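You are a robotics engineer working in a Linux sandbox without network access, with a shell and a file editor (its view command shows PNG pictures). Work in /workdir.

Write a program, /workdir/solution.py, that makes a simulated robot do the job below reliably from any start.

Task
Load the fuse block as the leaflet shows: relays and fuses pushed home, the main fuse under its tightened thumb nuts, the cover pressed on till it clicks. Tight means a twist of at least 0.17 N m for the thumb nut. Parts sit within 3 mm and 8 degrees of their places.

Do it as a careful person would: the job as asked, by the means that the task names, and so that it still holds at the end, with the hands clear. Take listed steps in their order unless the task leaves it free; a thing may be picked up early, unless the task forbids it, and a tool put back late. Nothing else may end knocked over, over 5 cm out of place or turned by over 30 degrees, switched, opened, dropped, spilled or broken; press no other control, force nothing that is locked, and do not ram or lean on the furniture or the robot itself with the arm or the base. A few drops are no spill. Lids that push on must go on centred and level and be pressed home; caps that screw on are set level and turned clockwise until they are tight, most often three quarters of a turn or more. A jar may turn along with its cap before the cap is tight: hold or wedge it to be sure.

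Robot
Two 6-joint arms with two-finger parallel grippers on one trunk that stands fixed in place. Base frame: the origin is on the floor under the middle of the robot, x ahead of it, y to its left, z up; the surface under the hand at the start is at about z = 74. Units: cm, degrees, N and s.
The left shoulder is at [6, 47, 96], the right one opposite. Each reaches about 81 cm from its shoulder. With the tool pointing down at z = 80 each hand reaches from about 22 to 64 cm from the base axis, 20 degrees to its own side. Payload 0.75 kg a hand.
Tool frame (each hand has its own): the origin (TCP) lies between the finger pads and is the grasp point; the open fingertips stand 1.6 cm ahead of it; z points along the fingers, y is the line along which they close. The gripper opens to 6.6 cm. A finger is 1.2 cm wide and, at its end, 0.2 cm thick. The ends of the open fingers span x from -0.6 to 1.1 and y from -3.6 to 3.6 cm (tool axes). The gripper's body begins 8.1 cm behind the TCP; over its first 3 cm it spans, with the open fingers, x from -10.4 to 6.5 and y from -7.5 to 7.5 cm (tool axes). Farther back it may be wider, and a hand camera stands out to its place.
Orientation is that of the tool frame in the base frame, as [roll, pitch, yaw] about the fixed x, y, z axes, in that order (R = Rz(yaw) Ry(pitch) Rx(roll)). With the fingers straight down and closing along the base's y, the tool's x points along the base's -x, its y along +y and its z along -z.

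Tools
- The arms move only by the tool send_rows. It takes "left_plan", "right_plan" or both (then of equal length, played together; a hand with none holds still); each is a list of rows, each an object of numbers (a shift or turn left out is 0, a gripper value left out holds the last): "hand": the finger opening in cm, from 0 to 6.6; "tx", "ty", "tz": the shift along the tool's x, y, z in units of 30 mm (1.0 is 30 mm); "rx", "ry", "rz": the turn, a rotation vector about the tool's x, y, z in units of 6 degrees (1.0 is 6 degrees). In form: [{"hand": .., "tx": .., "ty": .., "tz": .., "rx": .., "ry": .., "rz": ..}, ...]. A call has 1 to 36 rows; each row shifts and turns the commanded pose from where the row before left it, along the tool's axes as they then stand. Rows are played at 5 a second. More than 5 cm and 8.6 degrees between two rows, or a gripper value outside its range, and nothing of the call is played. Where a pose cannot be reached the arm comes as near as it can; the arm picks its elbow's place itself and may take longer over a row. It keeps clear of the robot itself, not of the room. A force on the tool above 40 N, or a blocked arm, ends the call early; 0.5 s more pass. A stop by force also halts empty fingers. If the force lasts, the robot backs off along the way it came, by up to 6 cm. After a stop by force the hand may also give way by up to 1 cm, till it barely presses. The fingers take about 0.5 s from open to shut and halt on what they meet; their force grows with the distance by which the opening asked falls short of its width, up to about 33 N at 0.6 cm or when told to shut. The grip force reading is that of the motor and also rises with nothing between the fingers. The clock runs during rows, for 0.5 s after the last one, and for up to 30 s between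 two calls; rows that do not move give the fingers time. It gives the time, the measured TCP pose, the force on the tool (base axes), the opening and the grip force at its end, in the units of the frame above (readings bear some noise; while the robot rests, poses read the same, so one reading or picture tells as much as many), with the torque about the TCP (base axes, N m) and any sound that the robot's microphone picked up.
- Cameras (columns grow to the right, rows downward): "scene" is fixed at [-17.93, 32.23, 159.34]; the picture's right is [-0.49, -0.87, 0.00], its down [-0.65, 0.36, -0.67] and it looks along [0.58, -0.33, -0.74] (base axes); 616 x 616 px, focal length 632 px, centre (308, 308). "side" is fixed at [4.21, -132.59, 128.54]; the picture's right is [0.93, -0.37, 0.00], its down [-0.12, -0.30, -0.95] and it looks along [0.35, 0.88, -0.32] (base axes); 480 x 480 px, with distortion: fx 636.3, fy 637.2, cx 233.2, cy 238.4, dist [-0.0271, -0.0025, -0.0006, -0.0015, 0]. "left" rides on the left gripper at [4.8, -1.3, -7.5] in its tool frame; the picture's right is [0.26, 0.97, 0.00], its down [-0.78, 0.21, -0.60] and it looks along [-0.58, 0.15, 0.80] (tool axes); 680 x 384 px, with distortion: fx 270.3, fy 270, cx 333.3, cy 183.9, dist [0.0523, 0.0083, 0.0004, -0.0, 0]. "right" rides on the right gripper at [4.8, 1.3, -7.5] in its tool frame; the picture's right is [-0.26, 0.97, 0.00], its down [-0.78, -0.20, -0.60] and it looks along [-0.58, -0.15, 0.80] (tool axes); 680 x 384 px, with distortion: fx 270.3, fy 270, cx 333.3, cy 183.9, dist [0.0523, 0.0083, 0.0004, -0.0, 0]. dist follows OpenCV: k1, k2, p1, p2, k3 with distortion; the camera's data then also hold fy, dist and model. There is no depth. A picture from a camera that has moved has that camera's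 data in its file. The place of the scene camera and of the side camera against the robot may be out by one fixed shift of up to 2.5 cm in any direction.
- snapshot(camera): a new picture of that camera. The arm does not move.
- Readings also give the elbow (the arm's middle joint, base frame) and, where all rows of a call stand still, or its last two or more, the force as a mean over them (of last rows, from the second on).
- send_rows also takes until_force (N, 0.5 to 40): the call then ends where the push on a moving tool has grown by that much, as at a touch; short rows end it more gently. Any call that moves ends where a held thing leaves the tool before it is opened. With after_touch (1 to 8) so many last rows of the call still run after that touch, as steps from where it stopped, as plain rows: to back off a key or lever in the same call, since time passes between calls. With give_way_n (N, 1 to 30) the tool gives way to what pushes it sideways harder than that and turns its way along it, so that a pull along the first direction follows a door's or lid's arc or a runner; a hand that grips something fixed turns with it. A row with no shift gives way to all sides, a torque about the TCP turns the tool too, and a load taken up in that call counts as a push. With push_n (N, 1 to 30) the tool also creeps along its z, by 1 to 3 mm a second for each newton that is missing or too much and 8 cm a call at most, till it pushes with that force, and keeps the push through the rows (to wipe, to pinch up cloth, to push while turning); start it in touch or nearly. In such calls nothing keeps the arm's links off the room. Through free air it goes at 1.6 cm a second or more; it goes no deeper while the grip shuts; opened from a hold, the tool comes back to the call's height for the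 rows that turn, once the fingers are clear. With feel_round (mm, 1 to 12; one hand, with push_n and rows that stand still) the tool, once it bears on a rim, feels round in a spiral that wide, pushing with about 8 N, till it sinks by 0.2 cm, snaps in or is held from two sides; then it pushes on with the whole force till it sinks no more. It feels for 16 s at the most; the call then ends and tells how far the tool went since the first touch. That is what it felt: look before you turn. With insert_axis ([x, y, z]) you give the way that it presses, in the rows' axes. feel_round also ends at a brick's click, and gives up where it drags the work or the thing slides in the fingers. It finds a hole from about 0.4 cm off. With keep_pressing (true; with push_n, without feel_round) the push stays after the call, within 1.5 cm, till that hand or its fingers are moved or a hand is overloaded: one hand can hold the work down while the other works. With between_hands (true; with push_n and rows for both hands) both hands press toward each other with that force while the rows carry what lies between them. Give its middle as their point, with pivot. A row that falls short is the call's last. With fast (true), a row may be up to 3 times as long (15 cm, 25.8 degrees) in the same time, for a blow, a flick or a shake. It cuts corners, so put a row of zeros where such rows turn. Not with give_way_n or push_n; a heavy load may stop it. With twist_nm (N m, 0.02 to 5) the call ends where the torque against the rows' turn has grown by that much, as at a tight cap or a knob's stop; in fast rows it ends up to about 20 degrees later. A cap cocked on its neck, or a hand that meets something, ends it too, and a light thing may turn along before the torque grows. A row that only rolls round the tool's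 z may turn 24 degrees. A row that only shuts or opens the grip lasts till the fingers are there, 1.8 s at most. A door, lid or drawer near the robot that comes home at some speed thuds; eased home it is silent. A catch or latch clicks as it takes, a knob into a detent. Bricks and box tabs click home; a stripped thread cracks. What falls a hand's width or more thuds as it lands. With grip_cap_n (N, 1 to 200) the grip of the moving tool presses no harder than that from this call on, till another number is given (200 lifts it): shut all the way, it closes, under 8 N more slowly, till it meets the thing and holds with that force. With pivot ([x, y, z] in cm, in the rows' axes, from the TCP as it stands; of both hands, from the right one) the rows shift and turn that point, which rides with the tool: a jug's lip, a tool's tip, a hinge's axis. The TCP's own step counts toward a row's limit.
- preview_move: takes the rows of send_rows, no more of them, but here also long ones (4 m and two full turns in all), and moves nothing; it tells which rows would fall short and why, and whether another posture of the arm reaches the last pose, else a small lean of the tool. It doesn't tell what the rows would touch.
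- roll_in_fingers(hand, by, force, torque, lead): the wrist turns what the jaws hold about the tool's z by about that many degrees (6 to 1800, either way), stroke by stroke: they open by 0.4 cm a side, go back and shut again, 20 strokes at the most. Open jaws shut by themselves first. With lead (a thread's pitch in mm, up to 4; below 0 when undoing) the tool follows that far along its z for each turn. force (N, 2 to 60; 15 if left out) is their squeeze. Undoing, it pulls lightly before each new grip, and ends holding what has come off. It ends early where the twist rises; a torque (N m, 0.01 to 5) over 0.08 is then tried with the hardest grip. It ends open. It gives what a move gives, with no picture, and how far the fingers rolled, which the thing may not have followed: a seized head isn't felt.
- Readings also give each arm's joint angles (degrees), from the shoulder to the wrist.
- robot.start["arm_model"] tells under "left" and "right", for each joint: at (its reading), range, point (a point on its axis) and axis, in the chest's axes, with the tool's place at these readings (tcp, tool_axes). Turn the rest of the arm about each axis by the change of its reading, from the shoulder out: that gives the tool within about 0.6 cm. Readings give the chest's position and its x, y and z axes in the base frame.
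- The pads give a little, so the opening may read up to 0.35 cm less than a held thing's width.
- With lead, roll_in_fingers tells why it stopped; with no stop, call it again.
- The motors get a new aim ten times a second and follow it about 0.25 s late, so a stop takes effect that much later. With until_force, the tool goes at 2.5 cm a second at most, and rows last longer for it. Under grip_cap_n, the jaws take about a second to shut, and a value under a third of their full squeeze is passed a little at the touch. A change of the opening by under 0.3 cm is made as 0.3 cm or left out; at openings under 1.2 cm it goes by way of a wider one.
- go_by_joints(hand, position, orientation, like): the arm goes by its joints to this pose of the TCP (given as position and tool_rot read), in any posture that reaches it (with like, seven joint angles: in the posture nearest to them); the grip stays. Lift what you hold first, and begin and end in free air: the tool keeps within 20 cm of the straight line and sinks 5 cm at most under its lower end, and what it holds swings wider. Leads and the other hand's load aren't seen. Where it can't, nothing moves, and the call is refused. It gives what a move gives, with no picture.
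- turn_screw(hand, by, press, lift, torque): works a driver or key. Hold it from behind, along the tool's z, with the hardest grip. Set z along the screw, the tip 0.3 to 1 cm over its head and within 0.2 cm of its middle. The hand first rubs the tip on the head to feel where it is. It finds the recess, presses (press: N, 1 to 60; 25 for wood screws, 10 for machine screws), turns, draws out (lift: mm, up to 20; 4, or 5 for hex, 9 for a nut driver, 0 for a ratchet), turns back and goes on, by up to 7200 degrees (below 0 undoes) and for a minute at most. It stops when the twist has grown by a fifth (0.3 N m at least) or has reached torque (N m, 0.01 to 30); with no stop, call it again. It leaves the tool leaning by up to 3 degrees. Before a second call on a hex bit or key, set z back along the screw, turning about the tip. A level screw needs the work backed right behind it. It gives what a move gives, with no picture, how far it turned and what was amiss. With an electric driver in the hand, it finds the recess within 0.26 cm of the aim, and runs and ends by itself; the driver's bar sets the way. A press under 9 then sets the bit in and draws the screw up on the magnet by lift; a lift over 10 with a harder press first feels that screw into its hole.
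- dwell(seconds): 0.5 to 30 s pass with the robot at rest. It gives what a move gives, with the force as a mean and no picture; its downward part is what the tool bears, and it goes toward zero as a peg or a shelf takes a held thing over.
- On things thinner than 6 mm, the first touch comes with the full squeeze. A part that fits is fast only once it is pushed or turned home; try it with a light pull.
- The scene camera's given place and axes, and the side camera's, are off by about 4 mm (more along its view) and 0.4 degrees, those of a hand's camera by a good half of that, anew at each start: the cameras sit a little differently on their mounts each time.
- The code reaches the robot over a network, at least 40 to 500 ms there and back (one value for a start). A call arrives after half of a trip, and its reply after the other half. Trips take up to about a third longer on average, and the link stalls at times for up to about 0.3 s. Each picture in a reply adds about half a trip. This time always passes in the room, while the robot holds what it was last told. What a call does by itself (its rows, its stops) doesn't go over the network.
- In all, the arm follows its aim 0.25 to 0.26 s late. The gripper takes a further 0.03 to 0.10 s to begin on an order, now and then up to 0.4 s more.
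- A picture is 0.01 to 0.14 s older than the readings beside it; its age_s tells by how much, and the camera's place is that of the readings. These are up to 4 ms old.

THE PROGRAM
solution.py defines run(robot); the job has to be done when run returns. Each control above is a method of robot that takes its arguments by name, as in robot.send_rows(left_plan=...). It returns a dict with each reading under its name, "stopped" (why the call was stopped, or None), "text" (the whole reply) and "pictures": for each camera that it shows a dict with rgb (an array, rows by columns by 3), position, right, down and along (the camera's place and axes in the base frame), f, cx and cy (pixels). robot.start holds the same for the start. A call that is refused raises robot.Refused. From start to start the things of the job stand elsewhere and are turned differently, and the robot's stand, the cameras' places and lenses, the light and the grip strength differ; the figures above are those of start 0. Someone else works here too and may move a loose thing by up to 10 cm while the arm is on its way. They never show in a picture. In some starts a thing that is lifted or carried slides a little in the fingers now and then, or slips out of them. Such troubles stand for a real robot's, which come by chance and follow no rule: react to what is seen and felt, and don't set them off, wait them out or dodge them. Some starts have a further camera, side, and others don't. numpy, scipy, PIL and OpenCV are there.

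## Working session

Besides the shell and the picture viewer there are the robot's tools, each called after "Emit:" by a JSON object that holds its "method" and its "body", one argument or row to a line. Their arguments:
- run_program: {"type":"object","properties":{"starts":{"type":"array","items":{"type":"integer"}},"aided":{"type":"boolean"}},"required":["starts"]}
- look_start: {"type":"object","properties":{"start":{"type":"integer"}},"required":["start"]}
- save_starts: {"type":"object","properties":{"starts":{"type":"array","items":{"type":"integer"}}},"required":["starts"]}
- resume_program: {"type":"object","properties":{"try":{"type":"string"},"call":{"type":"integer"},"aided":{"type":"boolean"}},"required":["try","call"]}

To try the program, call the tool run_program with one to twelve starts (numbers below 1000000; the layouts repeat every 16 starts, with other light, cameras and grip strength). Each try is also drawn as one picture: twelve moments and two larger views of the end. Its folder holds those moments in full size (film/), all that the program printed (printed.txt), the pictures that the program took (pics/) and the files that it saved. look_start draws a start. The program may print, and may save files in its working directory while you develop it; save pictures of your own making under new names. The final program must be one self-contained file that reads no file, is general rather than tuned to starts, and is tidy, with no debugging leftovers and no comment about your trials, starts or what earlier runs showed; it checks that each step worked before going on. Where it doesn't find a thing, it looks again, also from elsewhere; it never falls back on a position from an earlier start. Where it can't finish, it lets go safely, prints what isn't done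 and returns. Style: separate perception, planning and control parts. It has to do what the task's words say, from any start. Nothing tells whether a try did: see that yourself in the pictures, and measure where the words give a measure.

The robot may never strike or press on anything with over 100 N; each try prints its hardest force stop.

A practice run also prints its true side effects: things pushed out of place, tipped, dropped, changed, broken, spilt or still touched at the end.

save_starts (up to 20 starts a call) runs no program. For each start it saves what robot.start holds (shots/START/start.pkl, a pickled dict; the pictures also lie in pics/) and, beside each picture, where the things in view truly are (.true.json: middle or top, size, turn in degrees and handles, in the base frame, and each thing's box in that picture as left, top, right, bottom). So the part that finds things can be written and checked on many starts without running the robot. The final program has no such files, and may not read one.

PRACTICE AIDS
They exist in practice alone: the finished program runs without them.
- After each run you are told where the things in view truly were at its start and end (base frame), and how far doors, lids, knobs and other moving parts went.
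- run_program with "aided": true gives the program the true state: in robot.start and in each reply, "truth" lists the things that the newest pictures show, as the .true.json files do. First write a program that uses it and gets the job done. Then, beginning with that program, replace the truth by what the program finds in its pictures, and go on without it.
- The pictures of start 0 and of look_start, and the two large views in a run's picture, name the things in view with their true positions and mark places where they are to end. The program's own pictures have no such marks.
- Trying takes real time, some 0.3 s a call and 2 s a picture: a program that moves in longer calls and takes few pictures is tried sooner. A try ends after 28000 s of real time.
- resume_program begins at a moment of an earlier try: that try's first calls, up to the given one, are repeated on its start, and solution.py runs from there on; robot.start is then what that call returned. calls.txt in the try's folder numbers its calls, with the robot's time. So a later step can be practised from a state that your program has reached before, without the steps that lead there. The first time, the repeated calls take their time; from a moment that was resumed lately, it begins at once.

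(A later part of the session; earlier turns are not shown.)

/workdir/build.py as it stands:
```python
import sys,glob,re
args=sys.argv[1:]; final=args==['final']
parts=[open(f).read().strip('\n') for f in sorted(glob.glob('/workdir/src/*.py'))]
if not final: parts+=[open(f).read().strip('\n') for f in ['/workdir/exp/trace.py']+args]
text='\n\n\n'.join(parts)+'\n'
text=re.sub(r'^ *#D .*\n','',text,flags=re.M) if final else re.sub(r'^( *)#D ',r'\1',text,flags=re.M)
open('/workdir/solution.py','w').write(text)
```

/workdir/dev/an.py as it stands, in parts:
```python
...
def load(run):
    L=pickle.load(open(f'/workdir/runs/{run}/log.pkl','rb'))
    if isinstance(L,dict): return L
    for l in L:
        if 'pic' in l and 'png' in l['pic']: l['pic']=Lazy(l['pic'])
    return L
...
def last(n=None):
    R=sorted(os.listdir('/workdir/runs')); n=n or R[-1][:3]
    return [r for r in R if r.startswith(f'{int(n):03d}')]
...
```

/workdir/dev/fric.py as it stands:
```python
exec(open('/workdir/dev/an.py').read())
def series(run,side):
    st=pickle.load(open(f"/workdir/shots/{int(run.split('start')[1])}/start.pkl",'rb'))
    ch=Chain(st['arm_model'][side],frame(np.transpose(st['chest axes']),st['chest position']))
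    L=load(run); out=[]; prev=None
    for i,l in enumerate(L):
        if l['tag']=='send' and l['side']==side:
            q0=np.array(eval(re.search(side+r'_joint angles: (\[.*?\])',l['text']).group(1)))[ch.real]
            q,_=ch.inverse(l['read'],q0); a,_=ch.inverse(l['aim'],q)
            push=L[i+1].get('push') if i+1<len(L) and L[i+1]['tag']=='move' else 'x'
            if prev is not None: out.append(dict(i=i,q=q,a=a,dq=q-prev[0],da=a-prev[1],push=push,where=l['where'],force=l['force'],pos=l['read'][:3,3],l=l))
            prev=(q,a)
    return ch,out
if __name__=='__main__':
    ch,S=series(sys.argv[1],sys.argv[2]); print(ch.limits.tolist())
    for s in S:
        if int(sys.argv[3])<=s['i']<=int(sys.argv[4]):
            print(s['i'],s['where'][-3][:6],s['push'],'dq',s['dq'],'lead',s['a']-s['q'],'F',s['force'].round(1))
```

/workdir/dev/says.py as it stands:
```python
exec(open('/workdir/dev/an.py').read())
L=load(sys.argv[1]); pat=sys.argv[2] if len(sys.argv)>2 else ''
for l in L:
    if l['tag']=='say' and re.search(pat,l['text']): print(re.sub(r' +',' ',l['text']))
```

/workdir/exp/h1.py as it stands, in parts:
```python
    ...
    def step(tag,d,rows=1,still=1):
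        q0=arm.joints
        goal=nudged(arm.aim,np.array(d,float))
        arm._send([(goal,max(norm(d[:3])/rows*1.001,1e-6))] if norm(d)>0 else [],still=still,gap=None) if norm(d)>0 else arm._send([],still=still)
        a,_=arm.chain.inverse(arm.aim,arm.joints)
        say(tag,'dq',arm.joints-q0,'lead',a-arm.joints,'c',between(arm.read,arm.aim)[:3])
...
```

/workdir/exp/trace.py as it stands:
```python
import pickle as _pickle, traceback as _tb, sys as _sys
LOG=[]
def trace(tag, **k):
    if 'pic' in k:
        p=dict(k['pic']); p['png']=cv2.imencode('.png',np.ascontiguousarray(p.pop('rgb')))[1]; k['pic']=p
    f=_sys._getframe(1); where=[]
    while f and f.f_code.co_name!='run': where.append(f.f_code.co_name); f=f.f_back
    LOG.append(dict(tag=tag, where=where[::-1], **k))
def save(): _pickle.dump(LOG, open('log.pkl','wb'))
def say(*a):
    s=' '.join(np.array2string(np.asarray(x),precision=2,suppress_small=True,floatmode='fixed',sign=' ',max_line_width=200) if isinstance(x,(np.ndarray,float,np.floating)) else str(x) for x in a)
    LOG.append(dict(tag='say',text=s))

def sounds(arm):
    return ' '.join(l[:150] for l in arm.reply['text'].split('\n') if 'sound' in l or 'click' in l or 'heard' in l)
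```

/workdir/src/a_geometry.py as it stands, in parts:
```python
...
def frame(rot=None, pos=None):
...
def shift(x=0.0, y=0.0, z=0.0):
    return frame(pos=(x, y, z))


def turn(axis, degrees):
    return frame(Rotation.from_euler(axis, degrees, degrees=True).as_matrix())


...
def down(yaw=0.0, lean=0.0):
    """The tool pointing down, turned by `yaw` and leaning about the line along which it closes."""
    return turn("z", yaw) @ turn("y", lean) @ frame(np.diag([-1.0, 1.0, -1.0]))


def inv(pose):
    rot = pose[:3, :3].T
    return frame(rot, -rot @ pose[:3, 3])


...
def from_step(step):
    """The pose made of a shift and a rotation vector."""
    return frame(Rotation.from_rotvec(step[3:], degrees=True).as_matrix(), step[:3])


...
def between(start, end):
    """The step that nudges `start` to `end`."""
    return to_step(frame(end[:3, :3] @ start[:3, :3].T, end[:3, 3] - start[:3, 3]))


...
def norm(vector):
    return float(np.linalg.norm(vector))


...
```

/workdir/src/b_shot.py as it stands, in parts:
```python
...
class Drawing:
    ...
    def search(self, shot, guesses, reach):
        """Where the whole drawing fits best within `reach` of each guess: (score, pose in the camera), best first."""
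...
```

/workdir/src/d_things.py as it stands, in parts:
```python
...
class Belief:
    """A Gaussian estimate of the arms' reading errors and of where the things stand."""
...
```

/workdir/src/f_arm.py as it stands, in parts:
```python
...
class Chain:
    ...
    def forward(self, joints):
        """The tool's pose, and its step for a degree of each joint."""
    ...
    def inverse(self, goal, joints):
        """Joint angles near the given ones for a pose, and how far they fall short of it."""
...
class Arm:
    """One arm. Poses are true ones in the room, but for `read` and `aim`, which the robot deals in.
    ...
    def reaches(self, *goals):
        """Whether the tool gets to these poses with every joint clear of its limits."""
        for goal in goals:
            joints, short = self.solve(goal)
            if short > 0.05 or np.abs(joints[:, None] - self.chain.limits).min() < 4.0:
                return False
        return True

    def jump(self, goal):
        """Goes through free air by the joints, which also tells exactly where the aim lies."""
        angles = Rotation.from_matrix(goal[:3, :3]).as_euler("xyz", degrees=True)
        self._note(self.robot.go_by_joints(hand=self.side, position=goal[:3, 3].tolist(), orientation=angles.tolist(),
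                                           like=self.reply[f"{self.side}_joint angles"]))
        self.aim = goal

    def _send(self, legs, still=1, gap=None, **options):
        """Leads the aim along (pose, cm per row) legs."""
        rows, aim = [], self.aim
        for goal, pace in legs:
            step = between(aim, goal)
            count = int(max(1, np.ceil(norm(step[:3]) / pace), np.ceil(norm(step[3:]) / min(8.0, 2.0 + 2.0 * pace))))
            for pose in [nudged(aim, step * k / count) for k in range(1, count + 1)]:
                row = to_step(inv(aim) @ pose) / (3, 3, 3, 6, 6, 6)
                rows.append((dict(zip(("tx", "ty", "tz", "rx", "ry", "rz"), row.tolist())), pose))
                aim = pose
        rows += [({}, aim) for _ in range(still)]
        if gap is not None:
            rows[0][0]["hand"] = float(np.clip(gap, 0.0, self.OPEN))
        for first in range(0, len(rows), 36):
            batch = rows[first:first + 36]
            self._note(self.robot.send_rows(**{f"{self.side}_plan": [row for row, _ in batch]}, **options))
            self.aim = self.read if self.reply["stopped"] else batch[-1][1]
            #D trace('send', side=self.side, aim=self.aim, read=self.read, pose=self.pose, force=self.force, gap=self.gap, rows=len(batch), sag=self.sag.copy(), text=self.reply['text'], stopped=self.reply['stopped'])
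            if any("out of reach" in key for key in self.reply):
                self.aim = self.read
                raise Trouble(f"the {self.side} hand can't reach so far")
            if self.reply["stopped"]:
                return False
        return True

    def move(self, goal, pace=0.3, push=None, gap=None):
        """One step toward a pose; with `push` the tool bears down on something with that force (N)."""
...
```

```bash
cd /workdir && python3 - <<'E' | sed 's/  */ /g'
exec(open('/workdir/dev/fric.py').read().split("if __name__")[0])
ch,S=series('015_start0','right')
for s in S[:44]:
    q0=np.array(eval(re.search(r'right_joint angles: (\[.*?\])',s['l']['text']).group(1)))[ch.real]
    print(s['i'],'rep',q0,'rep-q',q0-s['q'],'fk-read',between(s['l']['read'],ch.forward(q0)[0])[:3], re.search(r'right_elbow: (\[.*?\])',s['l']['text']).group(1))
E
```

```text
2 rep [ 38.70 50.30 48.10 0.00 82.80 39.00] rep-q [-0.04 -0.00 -0.15 -0.03 0.04 0.01] fk-read [ 0.07 -0.01 0.08] [26.99, -30.2, 110.59]
4 rep [ 38.80 50.40 48.10 0.00 82.80 39.00] rep-q [ 0.06 0.06 -0.07 -0.03 -0.00 0.01] fk-read [-0.01 0.05 -0.02] [26.99, -30.2, 110.59]
6 rep [ 38.80 50.40 48.10 0.00 82.80 39.00] rep-q [ 0.05 0.03 -0.04 -0.03 -0.00 0.01] fk-read [-0.01 0.04 -0.01] [26.98, -30.2, 110.49]
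8 rep [ 39.90 53.70 41.80 0.00 85.70 39.70] rep-q [ 0.03 0.14 -0.22 -0.06 0.11 -0.01] fk-read [ 0.02 0.02 -0.02] [27.31, -29.21, 109.01]
10 rep [ 39.90 54.10 41.00 0.00 86.00 39.80] rep-q [ 0.01 -0.01 -0.01 -0.06 -0.05 0.06] fk-read [ 0.03 0.00 0.02] [27.29, -29.2, 108.79]
12 rep [ 40.00 54.30 40.70 0.00 86.20 39.90] rep-q [ 0.01 0.11 -0.18 -0.06 0.10 0.06] fk-read [ 0.02 0.00 -0.02] [27.29, -29.11, 108.69]
14 rep [ 40.10 54.40 40.40 0.00 86.30 40.00] rep-q [-0.01 -0.02 -0.03 -0.07 -0.03 0.05] fk-read [ 0.04 -0.01 0.03] [27.29, -29.02, 108.59]
16 rep [ 40.20 54.40 40.50 0.00 86.30 40.10] rep-q [ 0.03 -0.03 0.07 -0.07 -0.02 0.08] fk-read [-0.02 -0.01 -0.01] [27.29, -29.02, 108.59]
18 rep [ 40.30 54.90 39.50 0.00 86.80 40.20] rep-q [ 0.03 0.13 -0.17 -0.07 0.06 0.09] fk-read [ 0.01 0.02 -0.04] [27.32, -28.89, 108.4]
20 rep [ 40.40 55.10 39.10 0.00 87.00 40.30] rep-q [ 0.04 0.06 -0.04 -0.07 0.01 -0.01] fk-read [-0.01 0.01 -0.04] [27.3, -28.9, 108.29]
22 rep [ 40.50 55.30 38.60 0.00 87.30 40.40] rep-q [ 0.06 0.06 -0.11 -0.08 0.08 0.02] fk-read [-0.02 0.03 0.00] [27.3, -28.82, 108.21]
24 rep [ 40.50 55.30 38.50 0.00 87.30 40.40] rep-q [ 0.03 0.08 -0.24 -0.01 0.16 -0.02] fk-read [-0.00 0.04 0.04] [27.3, -28.82, 108.21]
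26 rep [ 40.50 55.40 38.50 0.00 87.30 40.40] rep-q [ 0.03 0.15 -0.19 -0.01 0.14 -0.02] fk-read [-0.01 0.02 -0.06] [27.3, -28.82, 108.21]
28 rep [ 39.60 53.40 45.20 0.00 83.90 39.50] rep-q [ 0.00 0.03 -0.09 -0.00 0.04 -0.02] fk-read [ 0.01 0.01 0.01] [27.3, -29.4, 109.1]
30 rep [ 39.50 53.30 45.30 0.00 83.90 39.40] rep-q [ 0.01 0.03 -0.13 0.00 0.09 -0.02] fk-read [ 0.01 0.02 0.04] [27.3, -29.4, 109.1]
32 rep [ 39.30 53.30 45.40 0.00 83.90 39.30] rep-q [-0.02 0.06 -0.04 0.01 0.06 0.05] fk-read [-0.00 -0.03 -0.04] [27.31, -29.5, 109.2]
34 rep [ 39.30 53.20 45.50 0.00 83.80 39.20] rep-q [ 0.01 0.07 -0.12 0.01 0.03 -0.01] fk-read [ 0.01 0.03 -0.01] [27.31, -29.5, 109.2]
36 rep [ 39.30 52.90 46.00 0.00 83.70 39.20] rep-q [ 0.04 -0.01 -0.03 -0.05 0.05 0.02] fk-read [-0.01 0.01 0.03] [27.31, -29.61, 109.29]
38 rep [ 39.20 52.80 46.30 0.00 83.60 39.10] rep-q [-0.02 0.03 -0.02 -0.05 0.09 -0.04] fk-read [ 0.00 -0.05 -0.02] [27.28, -29.59, 109.41]
40 rep [ 39.20 52.60 46.60 0.00 83.40 39.10] rep-q [ 0.03 -0.01 0.03 -0.05 -0.01 0.01] fk-read [-0.02 0.01 -0.00] [27.3, -29.72, 109.51]
42 rep [ 39.10 52.40 47.10 0.00 83.00 39.00] rep-q [-0.00 0.04 -0.11 -0.04 -0.02 -0.02] fk-read [ 0.05 0.02 0.02] [27.3, -29.71, 109.6]
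44 rep [ 39.10 52.30 47.20 0.00 83.00 39.00] rep-q [-0.01 0.06 -0.18 0.02 0.11 -0.04] fk-read [ 0.03 0.01 0.04] [27.2, -29.71, 109.59]
46 rep [ 39.10 52.30 47.20 0.00 83.00 39.00] rep-q [-0.02 0.03 -0.01 0.02 -0.04 -0.05] fk-read [ 0.02 -0.01 -0.02] [27.2, -29.71, 109.59]
48 rep [ 39.10 51.40 46.80 0.00 84.80 39.00] rep-q [ 0.04 0.04 0.00 -0.07 0.00 0.03] fk-read [-0.01 0.00 -0.04] [27.11, -29.89, 110.1]
50 rep [ 39.10 51.30 46.60 0.00 85.00 39.00] rep-q [ 0.05 -0.02 -0.08 -0.07 0.04 0.04] fk-read [ 0.00 0.03 0.06] [27.11, -29.89, 110.1]
52 rep [ 39.10 51.30 46.50 0.00 85.20 39.00] rep-q [ 0.03 -0.03 0.09 0.00 -0.08 0.01] fk-read [-0.02 0.02 -0.02] [27.11, -29.89, 110.1]
54 rep [ 39.10 51.30 46.40 0.00 85.40 39.00] rep-q [ 0.01 -0.00 0.04 0.00 0.05 -0.01] fk-read [-0.03 -0.01 -0.02] [27.11, -29.89, 110.1]
56 rep [ 39.10 51.20 46.30 0.00 85.40 39.00] rep-q [ 0.02 0.02 -0.13 -0.01 0.14 0.00] fk-read [-0.01 0.02 0.05] [27.11, -29.89, 110.1]
58 rep [ 39.10 51.20 46.10 0.00 85.60 39.00] rep-q [ 0.05 -0.03 0.03 -0.07 -0.05 0.04] fk-read [-0.01 0.02 0.02] [27.1, -29.89, 110.2]
60 rep [ 39.00 51.20 45.80 0.00 85.80 38.90] rep-q [ 0.01 0.09 -0.09 -0.02 0.07 -0.01] fk-read [-0.00 0.00 -0.04] [27.1, -29.89, 110.2]
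62 rep [ 39.00 51.10 45.60 0.00 86.00 38.90] rep-q [ 0.04 -0.03 -0.07 -0.02 0.06 0.02] fk-read [-0.01 0.03 0.06] [27.11, -30.01, 110.2]
64 rep [ 39.00 51.10 45.60 0.00 86.00 38.90] rep-q [ 0.04 0.14 -0.24 -0.04 0.21 0.01] fk-read [-0.01 0.02 -0.01] [27.11, -30.01, 110.2]
66 rep [ 39.00 51.00 45.60 0.00 86.00 38.90] rep-q [ 0.05 0.02 -0.07 -0.04 0.06 0.03] fk-read [-0.02 0.03 0.02] [26.99, -30.01, 110.2]
68 rep [ 39.00 50.90 47.00 0.00 83.90 38.90] rep-q [ 0.08 -0.00 0.05 -0.05 -0.05 0.04] fk-read [-0.04 0.05 -0.02] [27.0, -29.99, 110.3]
70 rep [ 39.00 50.90 47.00 0.00 83.90 38.90] rep-q [ 0.08 -0.03 0.09 -0.05 -0.08 0.05] fk-read [-0.05 0.05 -0.02] [27.0, -29.99, 110.3]
72 rep [ 39.00 50.90 47.00 0.00 83.80 38.90] rep-q [ 0.09 0.01 0.02 -0.06 -0.00 0.06] fk-read [-0.05 0.05 -0.02] [27.0, -29.99, 110.3]
74 rep [ 39.00 50.80 47.30 0.00 83.50 38.90] rep-q [ 0.06 -0.05 0.03 0.00 0.03 0.01] fk-read [-0.04 0.04 0.03] [27.0, -29.99, 110.3]
76 rep [ 38.90 50.80 47.40 0.00 83.20 38.90] rep-q [-0.04 -0.07 0.08 -0.01 -0.06 0.02] fk-read [ 0.03 -0.03 0.03] [27.0, -29.99, 110.3]
78 rep [ 38.90 50.80 47.40 0.00 83.20 38.90] rep-q [-0.06 0.02 -0.11 -0.02 0.04 -0.01] fk-read [ 0.07 -0.03 0.04] [27.0, -29.99, 110.3]
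80 rep [ 38.90 50.80 47.40 0.00 83.00 38.90] rep-q [-0.05 0.03 -0.17 -0.03 0.02 0.01] fk-read [ 0.08 -0.01 0.06] [27.0, -29.99, 110.3]
82 rep [ 38.90 50.80 47.50 0.00 83.00 38.90] rep-q [-0.05 0.04 -0.13 -0.03 0.08 0.00] fk-read [ 0.06 -0.03 0.03] [27.0, -29.99, 110.3]
84 rep [ 38.90 50.90 47.50 0.00 83.00 38.90] rep-q [-0.04 0.13 -0.13 -0.03 0.09 0.02] fk-read [ 0.03 -0.04 -0.06] [27.0, -29.99, 110.3]
86 rep [ 38.90 50.90 47.50 0.00 83.00 38.90] rep-q [-0.01 0.03 0.03 -0.03 0.03 0.04] fk-read [-0.01 -0.04 -0.04] [27.0, -29.99, 110.3]
88 rep [ 38.20 54.40 40.40 0.00 86.40 38.00] rep-q [ 0.05 0.03 -0.07 -0.03 0.07 0.01] fk-read [-0.03 0.03 0.01] [27.9, -29.81, 108.61]
```

```bash
cd /workdir && cat >> exp/trace.py <<'E'

import types as _types
class Tap:
    def __init__(s, robot, n=0): s._r=robot; s.n=n; s.start=robot.start; s.Refused=robot.Refused; s.clock=0.0
    def __getattr__(s, k):
        f=getattr(s._r,k)
        def call(**kw):
            s.n+=1; r=f(**kw); s.clock=r.get('clock',s.clock); return r
        return call
def _shared(robot):
    m=_types.ModuleType(__name__); m.__dict__.update(globals()); _sys.modules[__name__]=m
    d={'robot':robot}
    for k,v in list(globals().items()):
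        for i,x in (enumerate(v) if isinstance(v,(list,tuple)) else v.items() if isinstance(v,dict) else [('',v)]):
            if isinstance(x,(Kind,Place,Shape)) and not k.startswith('_'): d[f'{k}{i}']=x
    return d
def checkpoint(obj, robot, name):
    ids={id(v):k for k,v in _shared(robot).items()}
    with open(f'cp_{name}.pkl','wb') as f:
        p=_pickle.Pickler(f); p.persistent_id=lambda o: ids.get(id(o)); p.dump((robot.n,robot.clock,obj))
    say('CHECKPOINT',name,robot.n,robot.clock); print('CHECKPOINT',name,robot.n,robot.clock)
def revive(robot, path):
    d=_shared(robot)
    u=_pickle.Unpickler(open('/workdir/runs/'+path,'rb')); u.persistent_load=d.get
    robot.n,clock,obj=u.load(); say('REVIVED',robot.n,clock,robot.start['clock']); return obj
def extra(arm): return ' | '.join(l for l in arm.reply['text'].split('\n') if not l.startswith(('left_','chest','right_elbow','right_joint','right_pos','right_tool','clock')))
E
cat > dev/kf.py <<'E'
exec(open('/workdir/dev/fric.py').read().split("if __name__")[0])
D=[]
for run in sorted(os.listdir('/workdir/runs')):
    if run[:3] in ('011','012','013','014'):
        for side in ('left','right'):
            try: ch,S=series(run,side)
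            except Exception as e: continue
            if len(S)>20:
                L=load(run)
                for s in S:
                    s['J']=ch.forward(s['q'])[1]; s['way']=L[s['i']+1].get('way') if s['push']!='x' else None
                D.append((run,side,S))
BAND=Arm.BAND
def old(S):
    for s in S:
        yield None
def kf(S,r=0.05,rr=0.08,q0=0.02,q1=0.01,qr0=0.02,qr1=0.02,qj=0.005,b0=0.25,qb=0.002,flip=0.4):
    x=np.r_[0,-1.15,-0.6,0,0,0,BAND]; P=np.diag(np.r_[np.full(6,0.5),b0*BAND]**2)
    for s in S:
        Ji=np.linalg.inv(s['J']); far=min(norm((s['J']@s['dq'])[:3]),30.)
        P[:6,:6]+=Ji@np.diag(np.repeat([q0+q1*far,qr0+qr1*far],3)**2)@Ji.T+np.eye(6)*(qj*far)**2
        P[6:,6:]+=np.diag((qb*far*BAND)**2)
        if s['l']['stopped']: P[:6,:6]+=np.eye(6)
        if s['push'] is not None or s['l']['stopped']: yield None; continue
        yield x.copy()
        way=np.where(np.abs(s['dq'])>np.maximum(0.06,flip*BAND),np.sign(s['dq']),s['way'])
        H=np.c_[np.eye(6),np.diag(way)]
        R=Ji@np.diag(np.repeat([r,rr],3)**2)@Ji.T+np.diag((BAND*0.5*(np.abs(s['dq'])<0.1))**2)
        K=P@H.T@np.linalg.inv(H@P@H.T+R); x=x+K@(s['a']-s['q']-H@x); P=P-K@H@P
    kf.x=x
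def errors(S,est):
    out=[]; sag=None; stop=False
    for s,x in zip(S,est):
        if s['push'] is None and not s['l']['stopped'] and not stop and norm((s['J']@s['dq'])[:3])<3 and np.abs(s['dq'][1])>0.25:
            if x is None: x=np.r_[s['l']['sag'],BAND]
            left=s['a']-s['q']; pred=x[:6]+x[6:]*np.sign(s['dq'])
            still=np.abs(s['dq'])<0.08
            e=np.where(still,np.clip(left,x[:6]-x[6:],x[:6]+x[6:]),pred)-left
            out.append(s['J']@e)
        stop=bool(s['l']['stopped'])
    return np.array(out)
def score(f,show=False,**k):
    E=[errors(S,list(f(S,**k))) for _,_,S in D]
    if show:
        for (run,side,S),e in zip(D,E): list(f(S,**k)); print(run,side,len(e),np.sqrt((e**2).mean(0)),kf.x[6:] if f is kf else '')
    E=np.vstack(E); return np.abs(E).mean(0)
if __name__=='__main__':
    print(score(old,True)); print(score(kf,True))
    k=dict(r=0.05,rr=0.08,q0=0.02,q1=0.01,qr0=0.02,qr1=0.02,qj=0.005,b0=0.25,qb=0.002)
    best=score(kf,**k)[:3].sum()
    for it in range(2):
        for n in k:
            for m in (2,.5):
                t={**k,n:k[n]*m}; v=score(kf,**t)[:3].sum()
                if v<best-1e-4: best,k=v,t; break
    print(k,score(kf,True,**k))
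E
python3 dev/kf.py
```

```text
Traceback (most recent call last):
  File "/workdir/dev/kf.py", line 11, in <module>
    s['J']=ch.forward(s['q'])[1]; s['way']=L[s['i']+1].get('way') if s['push']!='x' else None
                                                                     ^^^^^^^^^^^^^^
ValueError: The truth value of an array with more than one element is ambiguous. Use a.any() or a.all()
```

```bash
cd /workdir && python3 - <<'E'
s=open('dev/fric.py').read()
s=s.replace("else 'x'\n","else 'x'\n            if isinstance(push,np.ndarray): push=norm(push)\n")
open('dev/fric.py','w').write(s)
E
python3 dev/kf.py
```

```text
011_start0 left 30 [ 0.14  0.40  0.55  0.59  0.49  0.29] 
011_start1 left 32 [ 0.09  0.10  0.09  0.20  0.27  0.25] 
011_start10 left 34 [ 0.11  0.10  0.15  0.22  0.32  0.15] 
011_start3 left 39 [ 0.08  0.08  0.14  0.20  0.23  0.21] 
013_start0 right 6 [ 0.07  0.11  0.17  0.15  0.14  0.30] 
013_start12 right 5 [ 0.05  0.08  0.10  0.24  0.15  0.11] 
014_start0 left 8 [ 0.14  0.07  0.17  0.14  0.43  0.13] 
014_start0 right 91 [ 0.19  0.14  0.24  0.23  0.29  0.23] 
[ 0.10  0.09  0.14  0.18  0.22  0.16]
011_start0 left 30 [ 0.17  0.40  0.61  0.62  0.54  0.29] [ 0.03  0.55  0.33  0.03  0.05  0.13]
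011_start1 left 32 [ 0.10  0.12  0.19  0.19  0.30  0.25] [ 0.06  0.68  0.38  0.13  0.19  0.13]
011_start10 left 34 [ 0.15  0.12  0.26  0.29  0.35  0.16] [ 0.10  0.86  0.25  0.06 -0.02  0.06]
011_start3 left 39 [ 0.09  0.09  0.23  0.24  0.26  0.20] [ 0.11  0.82  0.41  0.08  0.14  0.06]
013_start0 right 6 [ 0.13  0.09  0.09  0.14  0.20  0.32] [ 0.06  0.54  0.41  0.10  0.16  0.12]
013_start12 right 5 [ 0.05  0.11  0.08  0.24  0.19  0.14] [ 0.13  0.56  0.33  0.11  0.13  0.09]
014_start0 left 8 [ 0.15  0.09  0.23  0.19  0.45  0.13] [ 0.10  0.52  0.42  0.10  0.13  0.12]
014_start0 right 91 [ 0.19  0.13  0.31  0.28  0.32  0.20] [ 0.13  0.81  0.20  0.10  0.13  0.09]
[ 0.11  0.10  0.17  0.20  0.24  0.16]
011_start0 left 30 [ 0.13  0.39  0.55  0.62  0.50  0.28] [ 0.11  0.96  0.32  0.12  0.15  0.10]
011_start1 left 32 [ 0.08  0.09  0.11  0.20  0.28  0.28] [ 0.11  0.78  0.30  0.12  0.16  0.10]
011_start10 left 34 [ 0.13  0.12  0.26  0.30  0.37  0.17] [ 0.12  0.87  0.27  0.12  0.15  0.10]
011_start3 left 39 [ 0.07  0.08  0.16  0.25  0.22  0.20] [ 0.12  0.82  0.33  0.12  0.15  0.10]
013_start0 right 6 [ 0.10  0.13  0.21  0.15  0.17  0.31] [ 0.12  0.72  0.31  0.12  0.16  0.10]
013_start12 right 5 [ 0.04  0.09  0.06  0.25  0.18  0.13] [ 0.12  0.79  0.30  0.12  0.16  0.10]
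014_start0 left 8 [ 0.16  0.07  0.20  0.18  0.49  0.14] [ 0.12  0.77  0.32  0.12  0.16  0.10]
014_start0 right 91 [ 0.20  0.14  0.30  0.25  0.30  0.21] [ 0.12  0.85  0.21  0.12  0.14  0.10]
{'r': 0.05, 'rr': 0.32, 'q0': 0.04, 'q1': 0.04, 'qr0': 0.01, 'qr1': 0.02, 'qj': 0.02, 'b0': 0.0625, 'qb': 0.0005} [ 0.10  0.09  0.16  0.20  0.23  0.17]
```

```bash
cd /workdir && sed -i "s/rows=len(batch), sag=/rows=len(batch), plan=[row for row, _ in batch], sag=/" src/f_arm.py && cat > exp/h2.py <<'E'
def run(robot):
    b=Belief(); arm=Arm(robot,'left',b)
    rng=np.random.default_rng(0)
    arm.jump(shift(40.,20.,92.)@down(90,30))
    try:
        for k in range(10):
            g=shift(*rng.uniform((35,0,90),(48,35,97)))@down(rng.uniform(60,120),rng.uniform(25,35))
            if not arm.reaches(g): continue
            arm.move(g,3.0)
            for d in (2.5,1.5,0.7,0.4,0.3,0.1):
                g=shift(*rng.normal(0,0.1,2),-d)@g; arm.move(g,0.25)
                say(d,between(g,arm.pose),arm.sag)
    finally: save()
E
python3 build.py exp/h2.py
```

```text
(no output)
```

Emit:
{"method": "run_program", "body": {
  "starts": [0],
  "aided": true
}}

```text
start 0: the program ran to its end; ended at 151 s after 71 calls; force stops 0; side effects: none; picture: runs/016_start0/film.png
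truly, at the start (base frame, cm): main fuse middle [53.6, -22.5, 74.7], turned -109.0 degrees; large relay middle [47.0, 34.6, 76.5], turned 91.0 degrees; large relay middle [47.0, 40.1, 76.5], turned 91.0 degrees; large relay middle [47.1, 29.1, 76.5], turned 91.0 degrees; small relay middle [47.1, 23.6, 76.5], turned 91.0 degrees; small relay middle [41.4, 18.0, 76.5], turned 91.0 degrees; small relay middle [41.3, 23.5, 76.5], turned 91.0 degrees; small relay middle [47.2, 18.1, 76.5], turned 91.0 degrees; maxi fuse middle [36.5, 29.0, 76.2], turned 91.0 degrees; maxi fuse middle [41.2, 34.5, 76.2], turned 91.0 degrees; maxi fuse middle [36.4, 40.0, 76.2], turned 91.0 degrees; maxi fuse middle [36.6, 18.0, 76.2], turned 91.0 degrees; maxi fuse middle [36.4, 34.5, 76.2], turned 91.0 degrees; maxi fuse middle [41.2, 40.0, 76.2], turned 91.0 degrees; maxi fuse middle [36.5, 23.5, 76.2], turned 91.0 degrees; maxi fuse middle [41.3, 29.0, 76.2], turned 91.0 degrees
truly, at the end (base frame, cm): main fuse middle [53.6, -22.5, 74.7], turned -109.0 degrees; large relay middle [47.0, 34.6, 76.5], turned 91.0 degrees; large relay middle [47.0, 40.1, 76.5], turned 91.0 degrees; large relay middle [47.1, 29.1, 76.5], turned 91.0 degrees; small relay middle [47.1, 23.6, 76.5], turned 91.0 degrees; small relay middle [41.4, 18.0, 76.5], turned 91.0 degrees; small relay middle [41.3, 23.5, 76.5], turned 91.0 degrees; small relay middle [47.2, 18.1, 76.5], turned 91.0 degrees; maxi fuse middle [36.5, 29.0, 76.2], turned 91.0 degrees; maxi fuse middle [41.2, 34.5, 76.2], turned 91.0 degrees; maxi fuse middle [36.4, 40.0, 76.2], turned 91.0 degrees; maxi fuse middle [36.6, 18.0, 76.2], turned 91.0 degrees; maxi fuse middle [36.4, 34.5, 76.2], turned 91.0 degrees; maxi fuse middle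 [41.2, 40.0, 76.2], turned 91.0 degrees; maxi fuse middle [36.5, 23.5, 76.2], turned 91.0 degrees; maxi fuse middle [41.3, 29.0, 76.2], turned 91.0 degrees
```

```bash
cd /workdir && cat > dev/rows.py <<'E'
exec(open('/workdir/dev/fric.py').read().split("if __name__")[0])
run=last()[0]; side='left'
ch,S=series(run,side); L=load(run)
first=[l for l in L if l['tag']=='send'][0]
def test(name,step,verbose=False):
    aim=first['aim']; E=[]
    for s in S:
        for r in s['l']['plan']:
            v=np.array([r.get(k,0.) for k in ('tx','ty','tz','rx','ry','rz')]); aim=step(aim,v)
        a,_=ch.inverse(aim,s['q']); e=a-s['q']-Arm.BAND*np.sign(s['dq']); e[np.abs(s['dq'])<0.1]=np.nan; E.append(e)
        if verbose: print(s['l']['rows'],e)
    E=np.array(E); print(name,'sd',np.nanstd(E,0),'diff',np.nanstd(np.diff(E,axis=0),0))
U=np.array([3,3,3,6,6,6.])
if __name__=='__main__':
    test('plain',lambda a,v:a@from_step(v*U))
    for n in (1,2,3): test(f'round{n}',lambda a,v:a@from_step(np.round(v,n)*U))
    test('after',lambda a,v:a@from_step(v*U*(0,0,0,1,1,1))@from_step(v*U*(1,1,1,0,0,0)))
    test('euler',lambda a,v:a@frame(turn('xyz',v[3:]*6)[:3,:3],v[:3]*3))
    test('plain',lambda a,v:a@from_step(v*U),True)
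E
python3 dev/rows.py | sed 's/  */ /g' | head -50
```

```text
plain sd [ 0.13 0.32 0.31 0.28 0.29 0.31] diff [ 0.18 0.34 0.48 0.37 0.36 0.44]
round1 sd [ 6.49 10.53 17.47 6.21 9.80 8.36] diff [ 2.43 3.58 7.71 3.46 4.31 2.87]
round2 sd [ 0.21 0.34 0.45 0.60 0.52 0.69] diff [ 0.21 0.36 0.51 0.51 0.36 0.56]
round3 sd [ 0.14 0.33 0.32 0.29 0.30 0.34] diff [ 0.18 0.34 0.47 0.36 0.36 0.44]
after sd [ 1.66 3.84 7.71 0.82 3.43 2.08] diff [ 0.87 1.39 2.00 0.47 0.69 1.24]
euler sd [ 0.55 1.55 2.31 2.27 1.30 2.31] diff [ 0.26 1.15 0.98 0.95 0.49 0.81]
13 [ 0.04 -1.04 -0.54 0.15 -0.02 0.17]
9 [ nan -1.09 -0.53 0.26 0.08 0.07]
5 [ nan -1.31 -0.17 0.32 -0.18 0.02]
4 [ 0.02 -1.20 nan nan -0.35 nan]
4 [ nan -1.28 -0.60 0.24 0.08 0.17]
5 [ nan -0.84 nan nan nan 0.21]
5 [-0.02 -0.72 -1.06 0.16 0.21 0.17]
14 [ nan -1.19 -0.49 0.28 0.12 -0.23]
8 [ 0.03 -1.34 0.05 0.47 -0.32 -0.39]
6 [-0.05 -1.35 -0.17 0.32 -0.19 -0.46]
4 [ nan -1.60 nan nan -0.62 -0.57]
4 [ nan -1.04 -0.37 0.40 0.16 -0.45]
4 [ nan -0.91 nan 0.28 nan -0.29]
9 [-0.27 -0.97 -0.23 0.31 -0.07 -0.28]
14 [ 0.13 -1.17 -0.61 -0.31 0.08 0.71]
7 [-0.16 -1.10 -0.33 0.84 -0.30 -0.73]
5 [-0.00 -0.98 -0.42 0.27 -0.23 -0.20]
5 [ nan -1.01 -0.30 0.08 -0.12 -0.12]
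5 [ 0.02 -1.14 -0.29 -0.42 0.04 0.43]
3 [ nan -1.20 nan -0.01 -0.10 0.09]
9 [-0.30 -0.56 -0.15 0.04 0.12 -0.35]
14 [-0.10 -0.82 -0.44 0.30 -0.07 0.10]
8 [-0.03 -1.20 0.08 0.66 -0.42 -0.23]
5 [-0.10 -1.10 -0.18 0.29 0.17 -0.10]
4 [ nan -0.80 nan 0.08 0.41 0.21]
4 [ 0.21 -0.88 -0.46 nan nan 0.36]
3 [ nan -0.74 nan nan nan 0.44]
12 [-0.42 -0.95 -0.67 0.62 0.07 -0.55]
12 [-0.09 -1.05 -0.68 0.20 -0.00 -0.03]
8 [-0.03 -1.32 -0.21 0.13 -0.20 -0.13]
5 [ nan -1.17 -0.35 0.07 -0.34 -0.18]
4 [-0.01 -1.25 -0.28 nan -0.69 -0.13]
4 [-0.06 -1.23 -0.38 0.29 -0.14 nan]
3 [-0.16 nan nan nan nan -0.13]
6 [-0.32 -0.85 -0.83 0.89 -0.20 -0.85]
12 [-0.27 -1.03 -0.69 0.55 0.10 -0.31]
8 [-0.27 -1.11 -0.75 0.33 0.48 -0.13]
5 [-0.14 -1.05 -0.84 0.33 0.54 -0.07]
4 [ nan -1.20 nan nan 0.29 -0.59]
4 [-0.17 -1.19 nan nan -0.18 -0.44]
4 [-0.19 nan -0.32 0.95 0.03 -0.64]
8 [-0.31 -0.37 -0.39 0.42 0.11 -0.21]
15 [ nan -1.13 -0.12 0.30 0.10 -0.24]
8 [ nan -1.04 -0.03 0.32 -0.35 -0.26]
```

```bash
cd /workdir && python3 - <<'E' | sed 's/  */ /g'
exec(open('/workdir/dev/fric.py').read().split("if __name__")[0])
ch,S=series('016_start0','left')
for s in S[:56]:
    J=ch.forward(s['q'])[1]
    sag=np.array([-0.1,-1.15,-0.45,0.3,0,-0.15])
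    left=s['a']-s['q']; still=np.abs(s['dq'])<0.06
    e=left-np.where(still,np.clip(left,sag-Arm.BAND,sag+Arm.BAND),sag+Arm.BAND*np.sign(s['dq']))
    print(s['l']['rows'],'%.1f'%norm((J@s['dq'])[:3]),J@e,'dq2 %.2f'%s['dq'][1])
E
```

```text
13 2.7 [-0.05 -0.07 -0.08 0.20 0.07 0.08] dq2 2.32
9 1.6 [-0.08 -0.07 -0.02 0.10 0.14 0.00] dq2 1.41
5 0.7 [-0.22 -0.14 0.01 0.05 0.04 -0.03] dq2 0.64
4 0.5 [-0.36 0.12 -0.40 0.28 0.40 -0.04] dq2 0.32
4 0.9 [ 0.01 -0.09 0.19 -0.01 -0.05 0.10] dq2 0.48
5 0.4 [ 0.04 -0.19 -0.05 0.26 -0.19 -0.18] dq2 -0.39
5 8.5 [ 0.11 -0.13 -0.08 0.16 0.07 0.07] dq2 -10.11
14 2.7 [-0.02 0.01 0.06 -0.00 -0.01 -0.13] dq2 2.03
8 1.3 [-0.19 -0.04 -0.06 -0.13 -0.01 -0.15] dq2 1.06
6 0.9 [-0.07 0.00 0.03 -0.11 -0.20 -0.24] dq2 0.33
4 0.4 [-0.02 0.04 0.08 -0.30 -0.44 -0.03] dq2 0.41
4 0.1 [-0.11 0.03 -0.12 0.03 0.22 -0.30] dq2 -0.64
4 0.2 [-0.23 0.15 -0.16 0.38 0.75 -0.45] dq2 0.20
9 6.9 [ 0.04 0.18 -0.29 0.25 0.18 0.09] dq2 -18.45
14 3.0 [-0.06 -0.10 0.06 0.13 0.04 0.14] dq2 2.79
7 1.2 [ 0.04 -0.02 -0.04 -0.21 -0.13 -0.01] dq2 1.32
5 0.6 [-0.01 -0.04 -0.15 0.09 -0.08 -0.04] dq2 0.69
5 0.4 [-0.03 0.09 -0.22 0.28 0.03 -0.04] dq2 0.37
5 0.6 [-0.14 0.08 -0.17 0.45 0.11 -0.09] dq2 0.51
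3 0.3 [-0.02 -0.04 0.03 0.09 -0.16 -0.05] dq2 0.20
9 19.0 [-0.21 0.23 -0.53 0.39 0.84 -0.16] dq2 -14.97
14 3.2 [-0.03 0.01 -0.21 0.10 0.37 0.25] dq2 3.63
8 1.4 [-0.19 -0.04 -0.17 -0.09 0.12 0.27] dq2 2.06
5 0.7 [-0.24 0.03 -0.13 0.05 0.49 -0.03] dq2 0.53
4 0.3 [-0.16 0.03 -0.18 0.15 0.75 -0.00] dq2 0.50
4 0.4 [-0.14 -0.13 -0.17 0.20 0.45 0.04] dq2 0.75
3 0.1 [ 0.15 0.02 -0.22 0.29 0.12 0.52] dq2 0.17
12 36.6 [ 0.24 0.07 -0.04 -0.08 0.09 0.07] dq2 8.57
12 2.5 [ 0.08 -0.07 0.05 -0.07 -0.11 0.06] dq2 1.38
8 1.4 [-0.05 0.03 0.04 0.01 -0.20 -0.09] dq2 1.28
5 0.7 [ 0.08 0.01 0.00 -0.03 -0.36 -0.06] dq2 0.31
4 0.6 [ 0.05 -0.13 0.10 -0.42 -0.44 0.07] dq2 0.65
4 0.3 [-0.01 -0.03 0.05 -0.10 -0.11 -0.02] dq2 0.18
3 0.3 [ 0.05 0.03 -0.03 0.02 0.01 0.06] dq2 0.01
6 9.5 [ 0.25 -0.09 0.03 -0.42 -0.18 -0.15] dq2 2.44
12 2.5 [ 0.14 0.02 0.04 -0.16 0.07 0.09] dq2 1.65
8 1.5 [ 0.10 0.09 0.08 0.06 0.21 0.04] dq2 1.09
5 0.7 [ 0.01 -0.03 0.07 0.05 0.27 -0.06] dq2 0.29
4 0.6 [-0.13 -0.03 0.02 0.15 0.03 -0.48] dq2 0.58
4 0.4 [ 0.05 -0.06 0.10 -0.40 0.01 0.10] dq2 0.11
4 0.3 [-0.06 0.01 -0.05 -0.22 0.28 -0.06] dq2 0.02
8 18.5 [ 0.00 0.15 -0.63 0.46 0.82 0.18] dq2 -27.95
15 3.4 [-0.12 0.21 -0.21 0.26 0.33 0.03] dq2 4.06
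8 1.3 [-0.11 0.12 -0.27 0.18 0.08 0.01] dq2 1.27
5 0.8 [ 0.02 0.05 -0.21 0.06 0.01 0.06] dq2 0.64
4 0.5 [-0.05 0.04 -0.11 -0.01 0.30 -0.11] dq2 0.60
3 0.1 [-0.14 0.09 -0.22 0.20 0.31 0.01] dq2 0.10
3 0.3 [-0.17 0.03 -0.22 0.59 0.24 -0.12] dq2 0.05
9 17.4 [-0.04 0.19 -1.18 0.37 1.98 -0.34] dq2 -4.98
16 4.2 [-0.18 -0.06 -0.21 0.02 0.55 0.12] dq2 5.28
6 1.1 [-0.15 -0.09 -0.13 -0.15 0.17 -0.05] dq2 0.47
5 0.6 [-0.15 -0.06 -0.13 -0.05 0.46 -0.14] dq2 0.23
4 0.3 [-0.15 -0.02 -0.22 -0.05 0.53 -0.01] dq2 0.19
4 0.4 [-0.12 0.06 -0.17 -0.05 0.59 0.20] dq2 0.48
3 0.3 [-0.06 0.05 -0.14 0.01 0.24 0.04] dq2 0.18
8 18.6 [ 0.05 0.11 -0.46 0.36 0.32 0.23] dq2 -7.18
```

```bash
cd /workdir && cat > exp/h3.py <<'E'
def run(robot):
    b=Belief(); arm=Arm(robot,'left',b)
    arm.jump(shift(40.,20.,95.)@down(90,30))
    q,_=arm.chain.inverse(arm.aim,arm.joints); s=1
    def call(dq,rows,still,**o):
        nonlocal q
        legs=[]
        for k in range(rows):
            q=q+dq; legs.append((arm.chain.forward(q)[0],5.0))
        arm._send(legs,still=still,**o)
        return arm.chain.forward(q)[1]@(q-arm.joints)
    way=np.array([0.5,1,-1,1,1,1.])
    try:
        for rate,rows,still,o in ((0.05,1,0,{}),(0.05,1,1,{}),(0.05,1,5,{}),(0.05,4,1,{}),(0.015,8,1,{}),(0.2,1,1,{}),(0.2,4,1,{}),(0.2,4,6,{}),(0.6,1,1,{}),(0.6,1,6,{}),(0.2,1,1,dict(until_force=30)),(0.1,1,1,dict(fast=True))):
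            s=-s
            call(s*way*0.4,7,1)
            E=np.array([call(s*way*rate,rows,still,**o) for k in range(12)])
            t=np.arange(12); R=E-np.c_[np.ones(12),t]@np.linalg.lstsq(np.c_[np.ones(12),t],E,rcond=None)[0]
            say(rate,rows,still,o,'sd',R.std(0),'diff',np.diff(E,axis=0).std(0),'mean',E.mean(0))
    finally: save()
E
python3 build.py exp/h3.py
```

```text
(no output)
```

Emit:
{"method": "run_program", "body": {
  "starts": [0],
  "aided": true
}}

```text
start 0: the program ran to its end; ended at 275 s after 157 calls; force stops 0; side effects: none; picture: runs/017_start0/film.png
truly, at the start (base frame, cm): main fuse middle [53.6, -22.5, 74.7], turned -109.0 degrees; large relay middle [47.0, 34.6, 76.5], turned 91.0 degrees; large relay middle [47.0, 40.1, 76.5], turned 91.0 degrees; large relay middle [47.1, 29.1, 76.5], turned 91.0 degrees; small relay middle [47.1, 23.6, 76.5], turned 91.0 degrees; small relay middle [41.4, 18.0, 76.5], turned 91.0 degrees; small relay middle [41.3, 23.5, 76.5], turned 91.0 degrees; small relay middle [47.2, 18.1, 76.5], turned 91.0 degrees; maxi fuse middle [36.5, 29.0, 76.2], turned 91.0 degrees; maxi fuse middle [41.2, 34.5, 76.2], turned 91.0 degrees; maxi fuse middle [36.4, 40.0, 76.2], turned 91.0 degrees; maxi fuse middle [36.6, 18.0, 76.2], turned 91.0 degrees; maxi fuse middle [36.4, 34.5, 76.2], turned 91.0 degrees; maxi fuse middle [41.2, 40.0, 76.2], turned 91.0 degrees; maxi fuse middle [36.5, 23.5, 76.2], turned 91.0 degrees; maxi fuse middle [41.3, 29.0, 76.2], turned 91.0 degrees
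truly, at the end (base frame, cm): main fuse middle [53.6, -22.5, 74.7], turned -109.0 degrees; large relay middle [47.0, 34.6, 76.5], turned 91.0 degrees; large relay middle [47.0, 40.1, 76.5], turned 91.0 degrees; large relay middle [47.1, 29.1, 76.5], turned 91.0 degrees; small relay middle [47.1, 23.6, 76.5], turned 91.0 degrees; small relay middle [41.4, 18.0, 76.5], turned 91.0 degrees; small relay middle [41.3, 23.5, 76.5], turned 91.0 degrees; small relay middle [47.2, 18.1, 76.5], turned 91.0 degrees; maxi fuse middle [36.5, 29.0, 76.2], turned 91.0 degrees; maxi fuse middle [41.2, 34.5, 76.2], turned 91.0 degrees; maxi fuse middle [36.4, 40.0, 76.2], turned 91.0 degrees; maxi fuse middle [36.6, 18.0, 76.2], turned 91.0 degrees; maxi fuse middle [36.4, 34.5, 76.2], turned 91.0 degrees; maxi fuse middle [41.2, 40.0, 76.2], turned 91.0 degrees; maxi fuse middle [36.5, 23.5, 76.2], turned 91.0 degrees; maxi fuse middle [41.3, 29.0, 76.2], turned 91.0 degrees
```

```bash
cd /workdir && python3 dev/says.py $(ls runs | tail -1)
```

```text
 0.05 1 0 {} sd [ 0.05 0.04 0.02 0.05 0.10 0.08] diff [ 0.04 0.02 0.02 0.06 0.12 0.12] mean [ 0.13 0.01 1.09 -0.68 -1.56 0.10]
 0.05 1 1 {} sd [ 0.03 0.02 0.03 0.04 0.11 0.05] diff [ 0.04 0.02 0.04 0.04 0.15 0.06] mean [ 0.20 -0.31 0.64 -0.76 -0.55 0.10]
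 0.05 1 5 {} sd [ 0.02 0.03 0.02 0.12 0.11 0.04] diff [ 0.03 0.05 0.02 0.14 0.14 0.07] mean [ 0.15 -0.00 1.07 -0.70 -1.52 -0.01]
 0.05 4 1 {} sd [ 0.05 0.04 0.03 0.07 0.11 0.16] diff [ 0.08 0.06 0.05 0.11 0.17 0.16] mean [ 0.26 -0.27 0.61 -1.02 -0.61 -0.05]
 0.01 8 1 {} sd [ 0.04 0.04 0.02 0.08 0.11 0.08] diff [ 0.07 0.07 0.03 0.11 0.18 0.11] mean [ 0.22 -0.13 0.87 -0.92 -1.54 -0.09]
 0.20 1 1 {} sd [ 0.03 0.05 0.08 0.11 0.14 0.17] diff [ 0.04 0.09 0.10 0.18 0.25 0.22] mean [ 0.50 -0.62 0.28 -1.00 -0.58 0.18]
 0.20 4 1 {} sd [ 0.06 0.05 0.06 0.10 0.09 0.10] diff [ 0.09 0.06 0.10 0.17 0.17 0.15] mean [ 0.34 -0.21 0.75 -0.82 -1.56 0.22]
 0.20 4 6 {} sd [ 0.05 0.06 0.06 0.10 0.11 0.12] diff [ 0.06 0.08 0.10 0.15 0.12 0.19] mean [ 0.51 -0.52 0.40 -0.92 -0.50 0.04]
 0.60 1 1 {} sd [ 0.05 0.05 0.05 0.08 0.10 0.09] diff [ 0.05 0.07 0.06 0.11 0.11 0.13] mean [ 0.36 -0.14 0.89 -0.82 -1.51 0.14]
 0.60 1 6 {} sd [ 0.05 0.07 0.05 0.08 0.11 0.14] diff [ 0.07 0.08 0.05 0.14 0.16 0.22] mean [ 0.53 -0.51 0.46 -0.90 -0.59 0.09]
 0.20 1 1 {'until_force': 30} sd [ 0.03 0.03 0.03 0.06 0.11 0.06] diff [ 0.04 0.03 0.05 0.08 0.17 0.09] mean [ 0.45 -0.20 0.94 -0.86 -1.49 0.28]
 0.10 1 1 {'fast': True} sd [ 0.03 0.04 0.05 0.09 0.10 0.08] diff [ 0.04 0.05 0.07 0.12 0.16 0.12] mean [ 0.53 -0.48 0.46 -1.00 -0.48 0.25]
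```

```bash
cd /workdir && ls shots | tr '\n' ' '; python3 - <<'E'
import json,glob
for s in range(16):
    for f in sorted(glob.glob(f'/workdir/shots/{s}/pics/*scene*.true.json')):
        t=json.load(open(f)); t=t if isinstance(t,list) else t.get('things',t)
        for o in t:
            if 'main' in json.dumps(o): print(s,{k:v for k,v in o.items() if k not in('box',)})
E
```

```text
0 1 10 11 12 13 14 15 2 3 4 5 6 7 8 9 0 {'name': 'main fuse', 'centre': [53.6, -22.5, 74.7], 'size': [1.9, 7.0, 1.4], 'yaw': -109.0, 'tilt': 0, 'foot_top_z': [74.0, 75.4]}
1 {'name': 'main fuse', 'centre': [51.8, -22.1, 74.7], 'size': [1.9, 7.0, 1.4], 'yaw': -61.0, 'tilt': 0, 'foot_top_z': [74.0, 75.4]}
2 {'name': 'main fuse', 'centre': [54.9, -21.7, 74.7], 'size': [1.9, 7.0, 1.4], 'yaw': -110.0, 'tilt': 0, 'foot_top_z': [74.0, 75.4]}
3 {'name': 'main fuse', 'centre': [42.7, -24.7, 74.7], 'size': [1.9, 7.0, 1.4], 'yaw': -105.0, 'tilt': 0, 'foot_top_z': [74.0, 75.4]}
4 {'name': 'main fuse', 'centre': [48.2, -24.9, 74.7], 'size': [1.9, 7.0, 1.4], 'yaw': -63.0, 'tilt': 0, 'foot_top_z': [74.0, 75.4]}
5 {'name': 'main fuse', 'centre': [33.1, -10.9, 74.7], 'size': [1.9, 7.0, 1.4], 'yaw': -63.0, 'tilt': 0, 'foot_top_z': [74.0, 75.4]}
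6 {'name': 'main fuse', 'centre': [31.5, -12.6, 74.7], 'size': [1.9, 7.0, 1.4], 'yaw': -75.0, 'tilt': 0, 'foot_top_z': [74.0, 75.4]}
7 {'name': 'main fuse', 'centre': [38.1, -23.4, 74.7], 'size': [1.9, 7.0, 1.4], 'yaw': -78.0, 'tilt': 0, 'foot_top_z': [74.0, 75.4]}
8 {'name': 'main fuse', 'centre': [44.3, -23.5, 74.7], 'size': [1.9, 7.0, 1.4], 'yaw': -75.0, 'tilt': 0, 'foot_top_z': [74.0, 75.4]}
9 {'name': 'main fuse', 'centre': [41.6, -25.7, 74.7], 'size': [1.9, 7.0, 1.4], 'yaw': -86.0, 'tilt': 0, 'foot_top_z': [74.0, 75.4]}
10 {'name': 'main fuse', 'centre': [29.8, -14.4, 74.7], 'size': [1.9, 7.0, 1.4], 'yaw': -89.0, 'tilt': 0, 'foot_top_z': [74.0, 75.4]}
11 {'name': 'main fuse', 'centre': [39.0, -24.8, 74.7], 'size': [1.9, 7.0, 1.4], 'yaw': -107.0, 'tilt': 0, 'foot_top_z': [74.0, 75.4]}
12 {'name': 'main fuse', 'centre': [41.2, -20.8, 74.7], 'size': [1.9, 7.0, 1.4], 'yaw': -94.0, 'tilt': 0, 'foot_top_z': [74.0, 75.4]}
13 {'name': 'main fuse', 'centre': [30.0, -10.9, 74.7], 'size': [1.9, 7.0, 1.4], 'yaw': -107.0, 'tilt': 0, 'foot_top_z': [74.0, 75.4]}
14 {'name': 'main fuse', 'centre': [53.8, -26.7, 74.7], 'size': [1.9, 7.0, 1.4], 'yaw': -81.0, 'tilt': 0, 'foot_top_z': [74.0, 75.4]}
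15 {'name': 'main fuse', 'centre': [30.9, -20.7, 74.7], 'size': [1.9, 7.0, 1.4], 'yaw': -112.0, 'tilt': 0, 'foot_top_z': [74.0, 75.4]}
```

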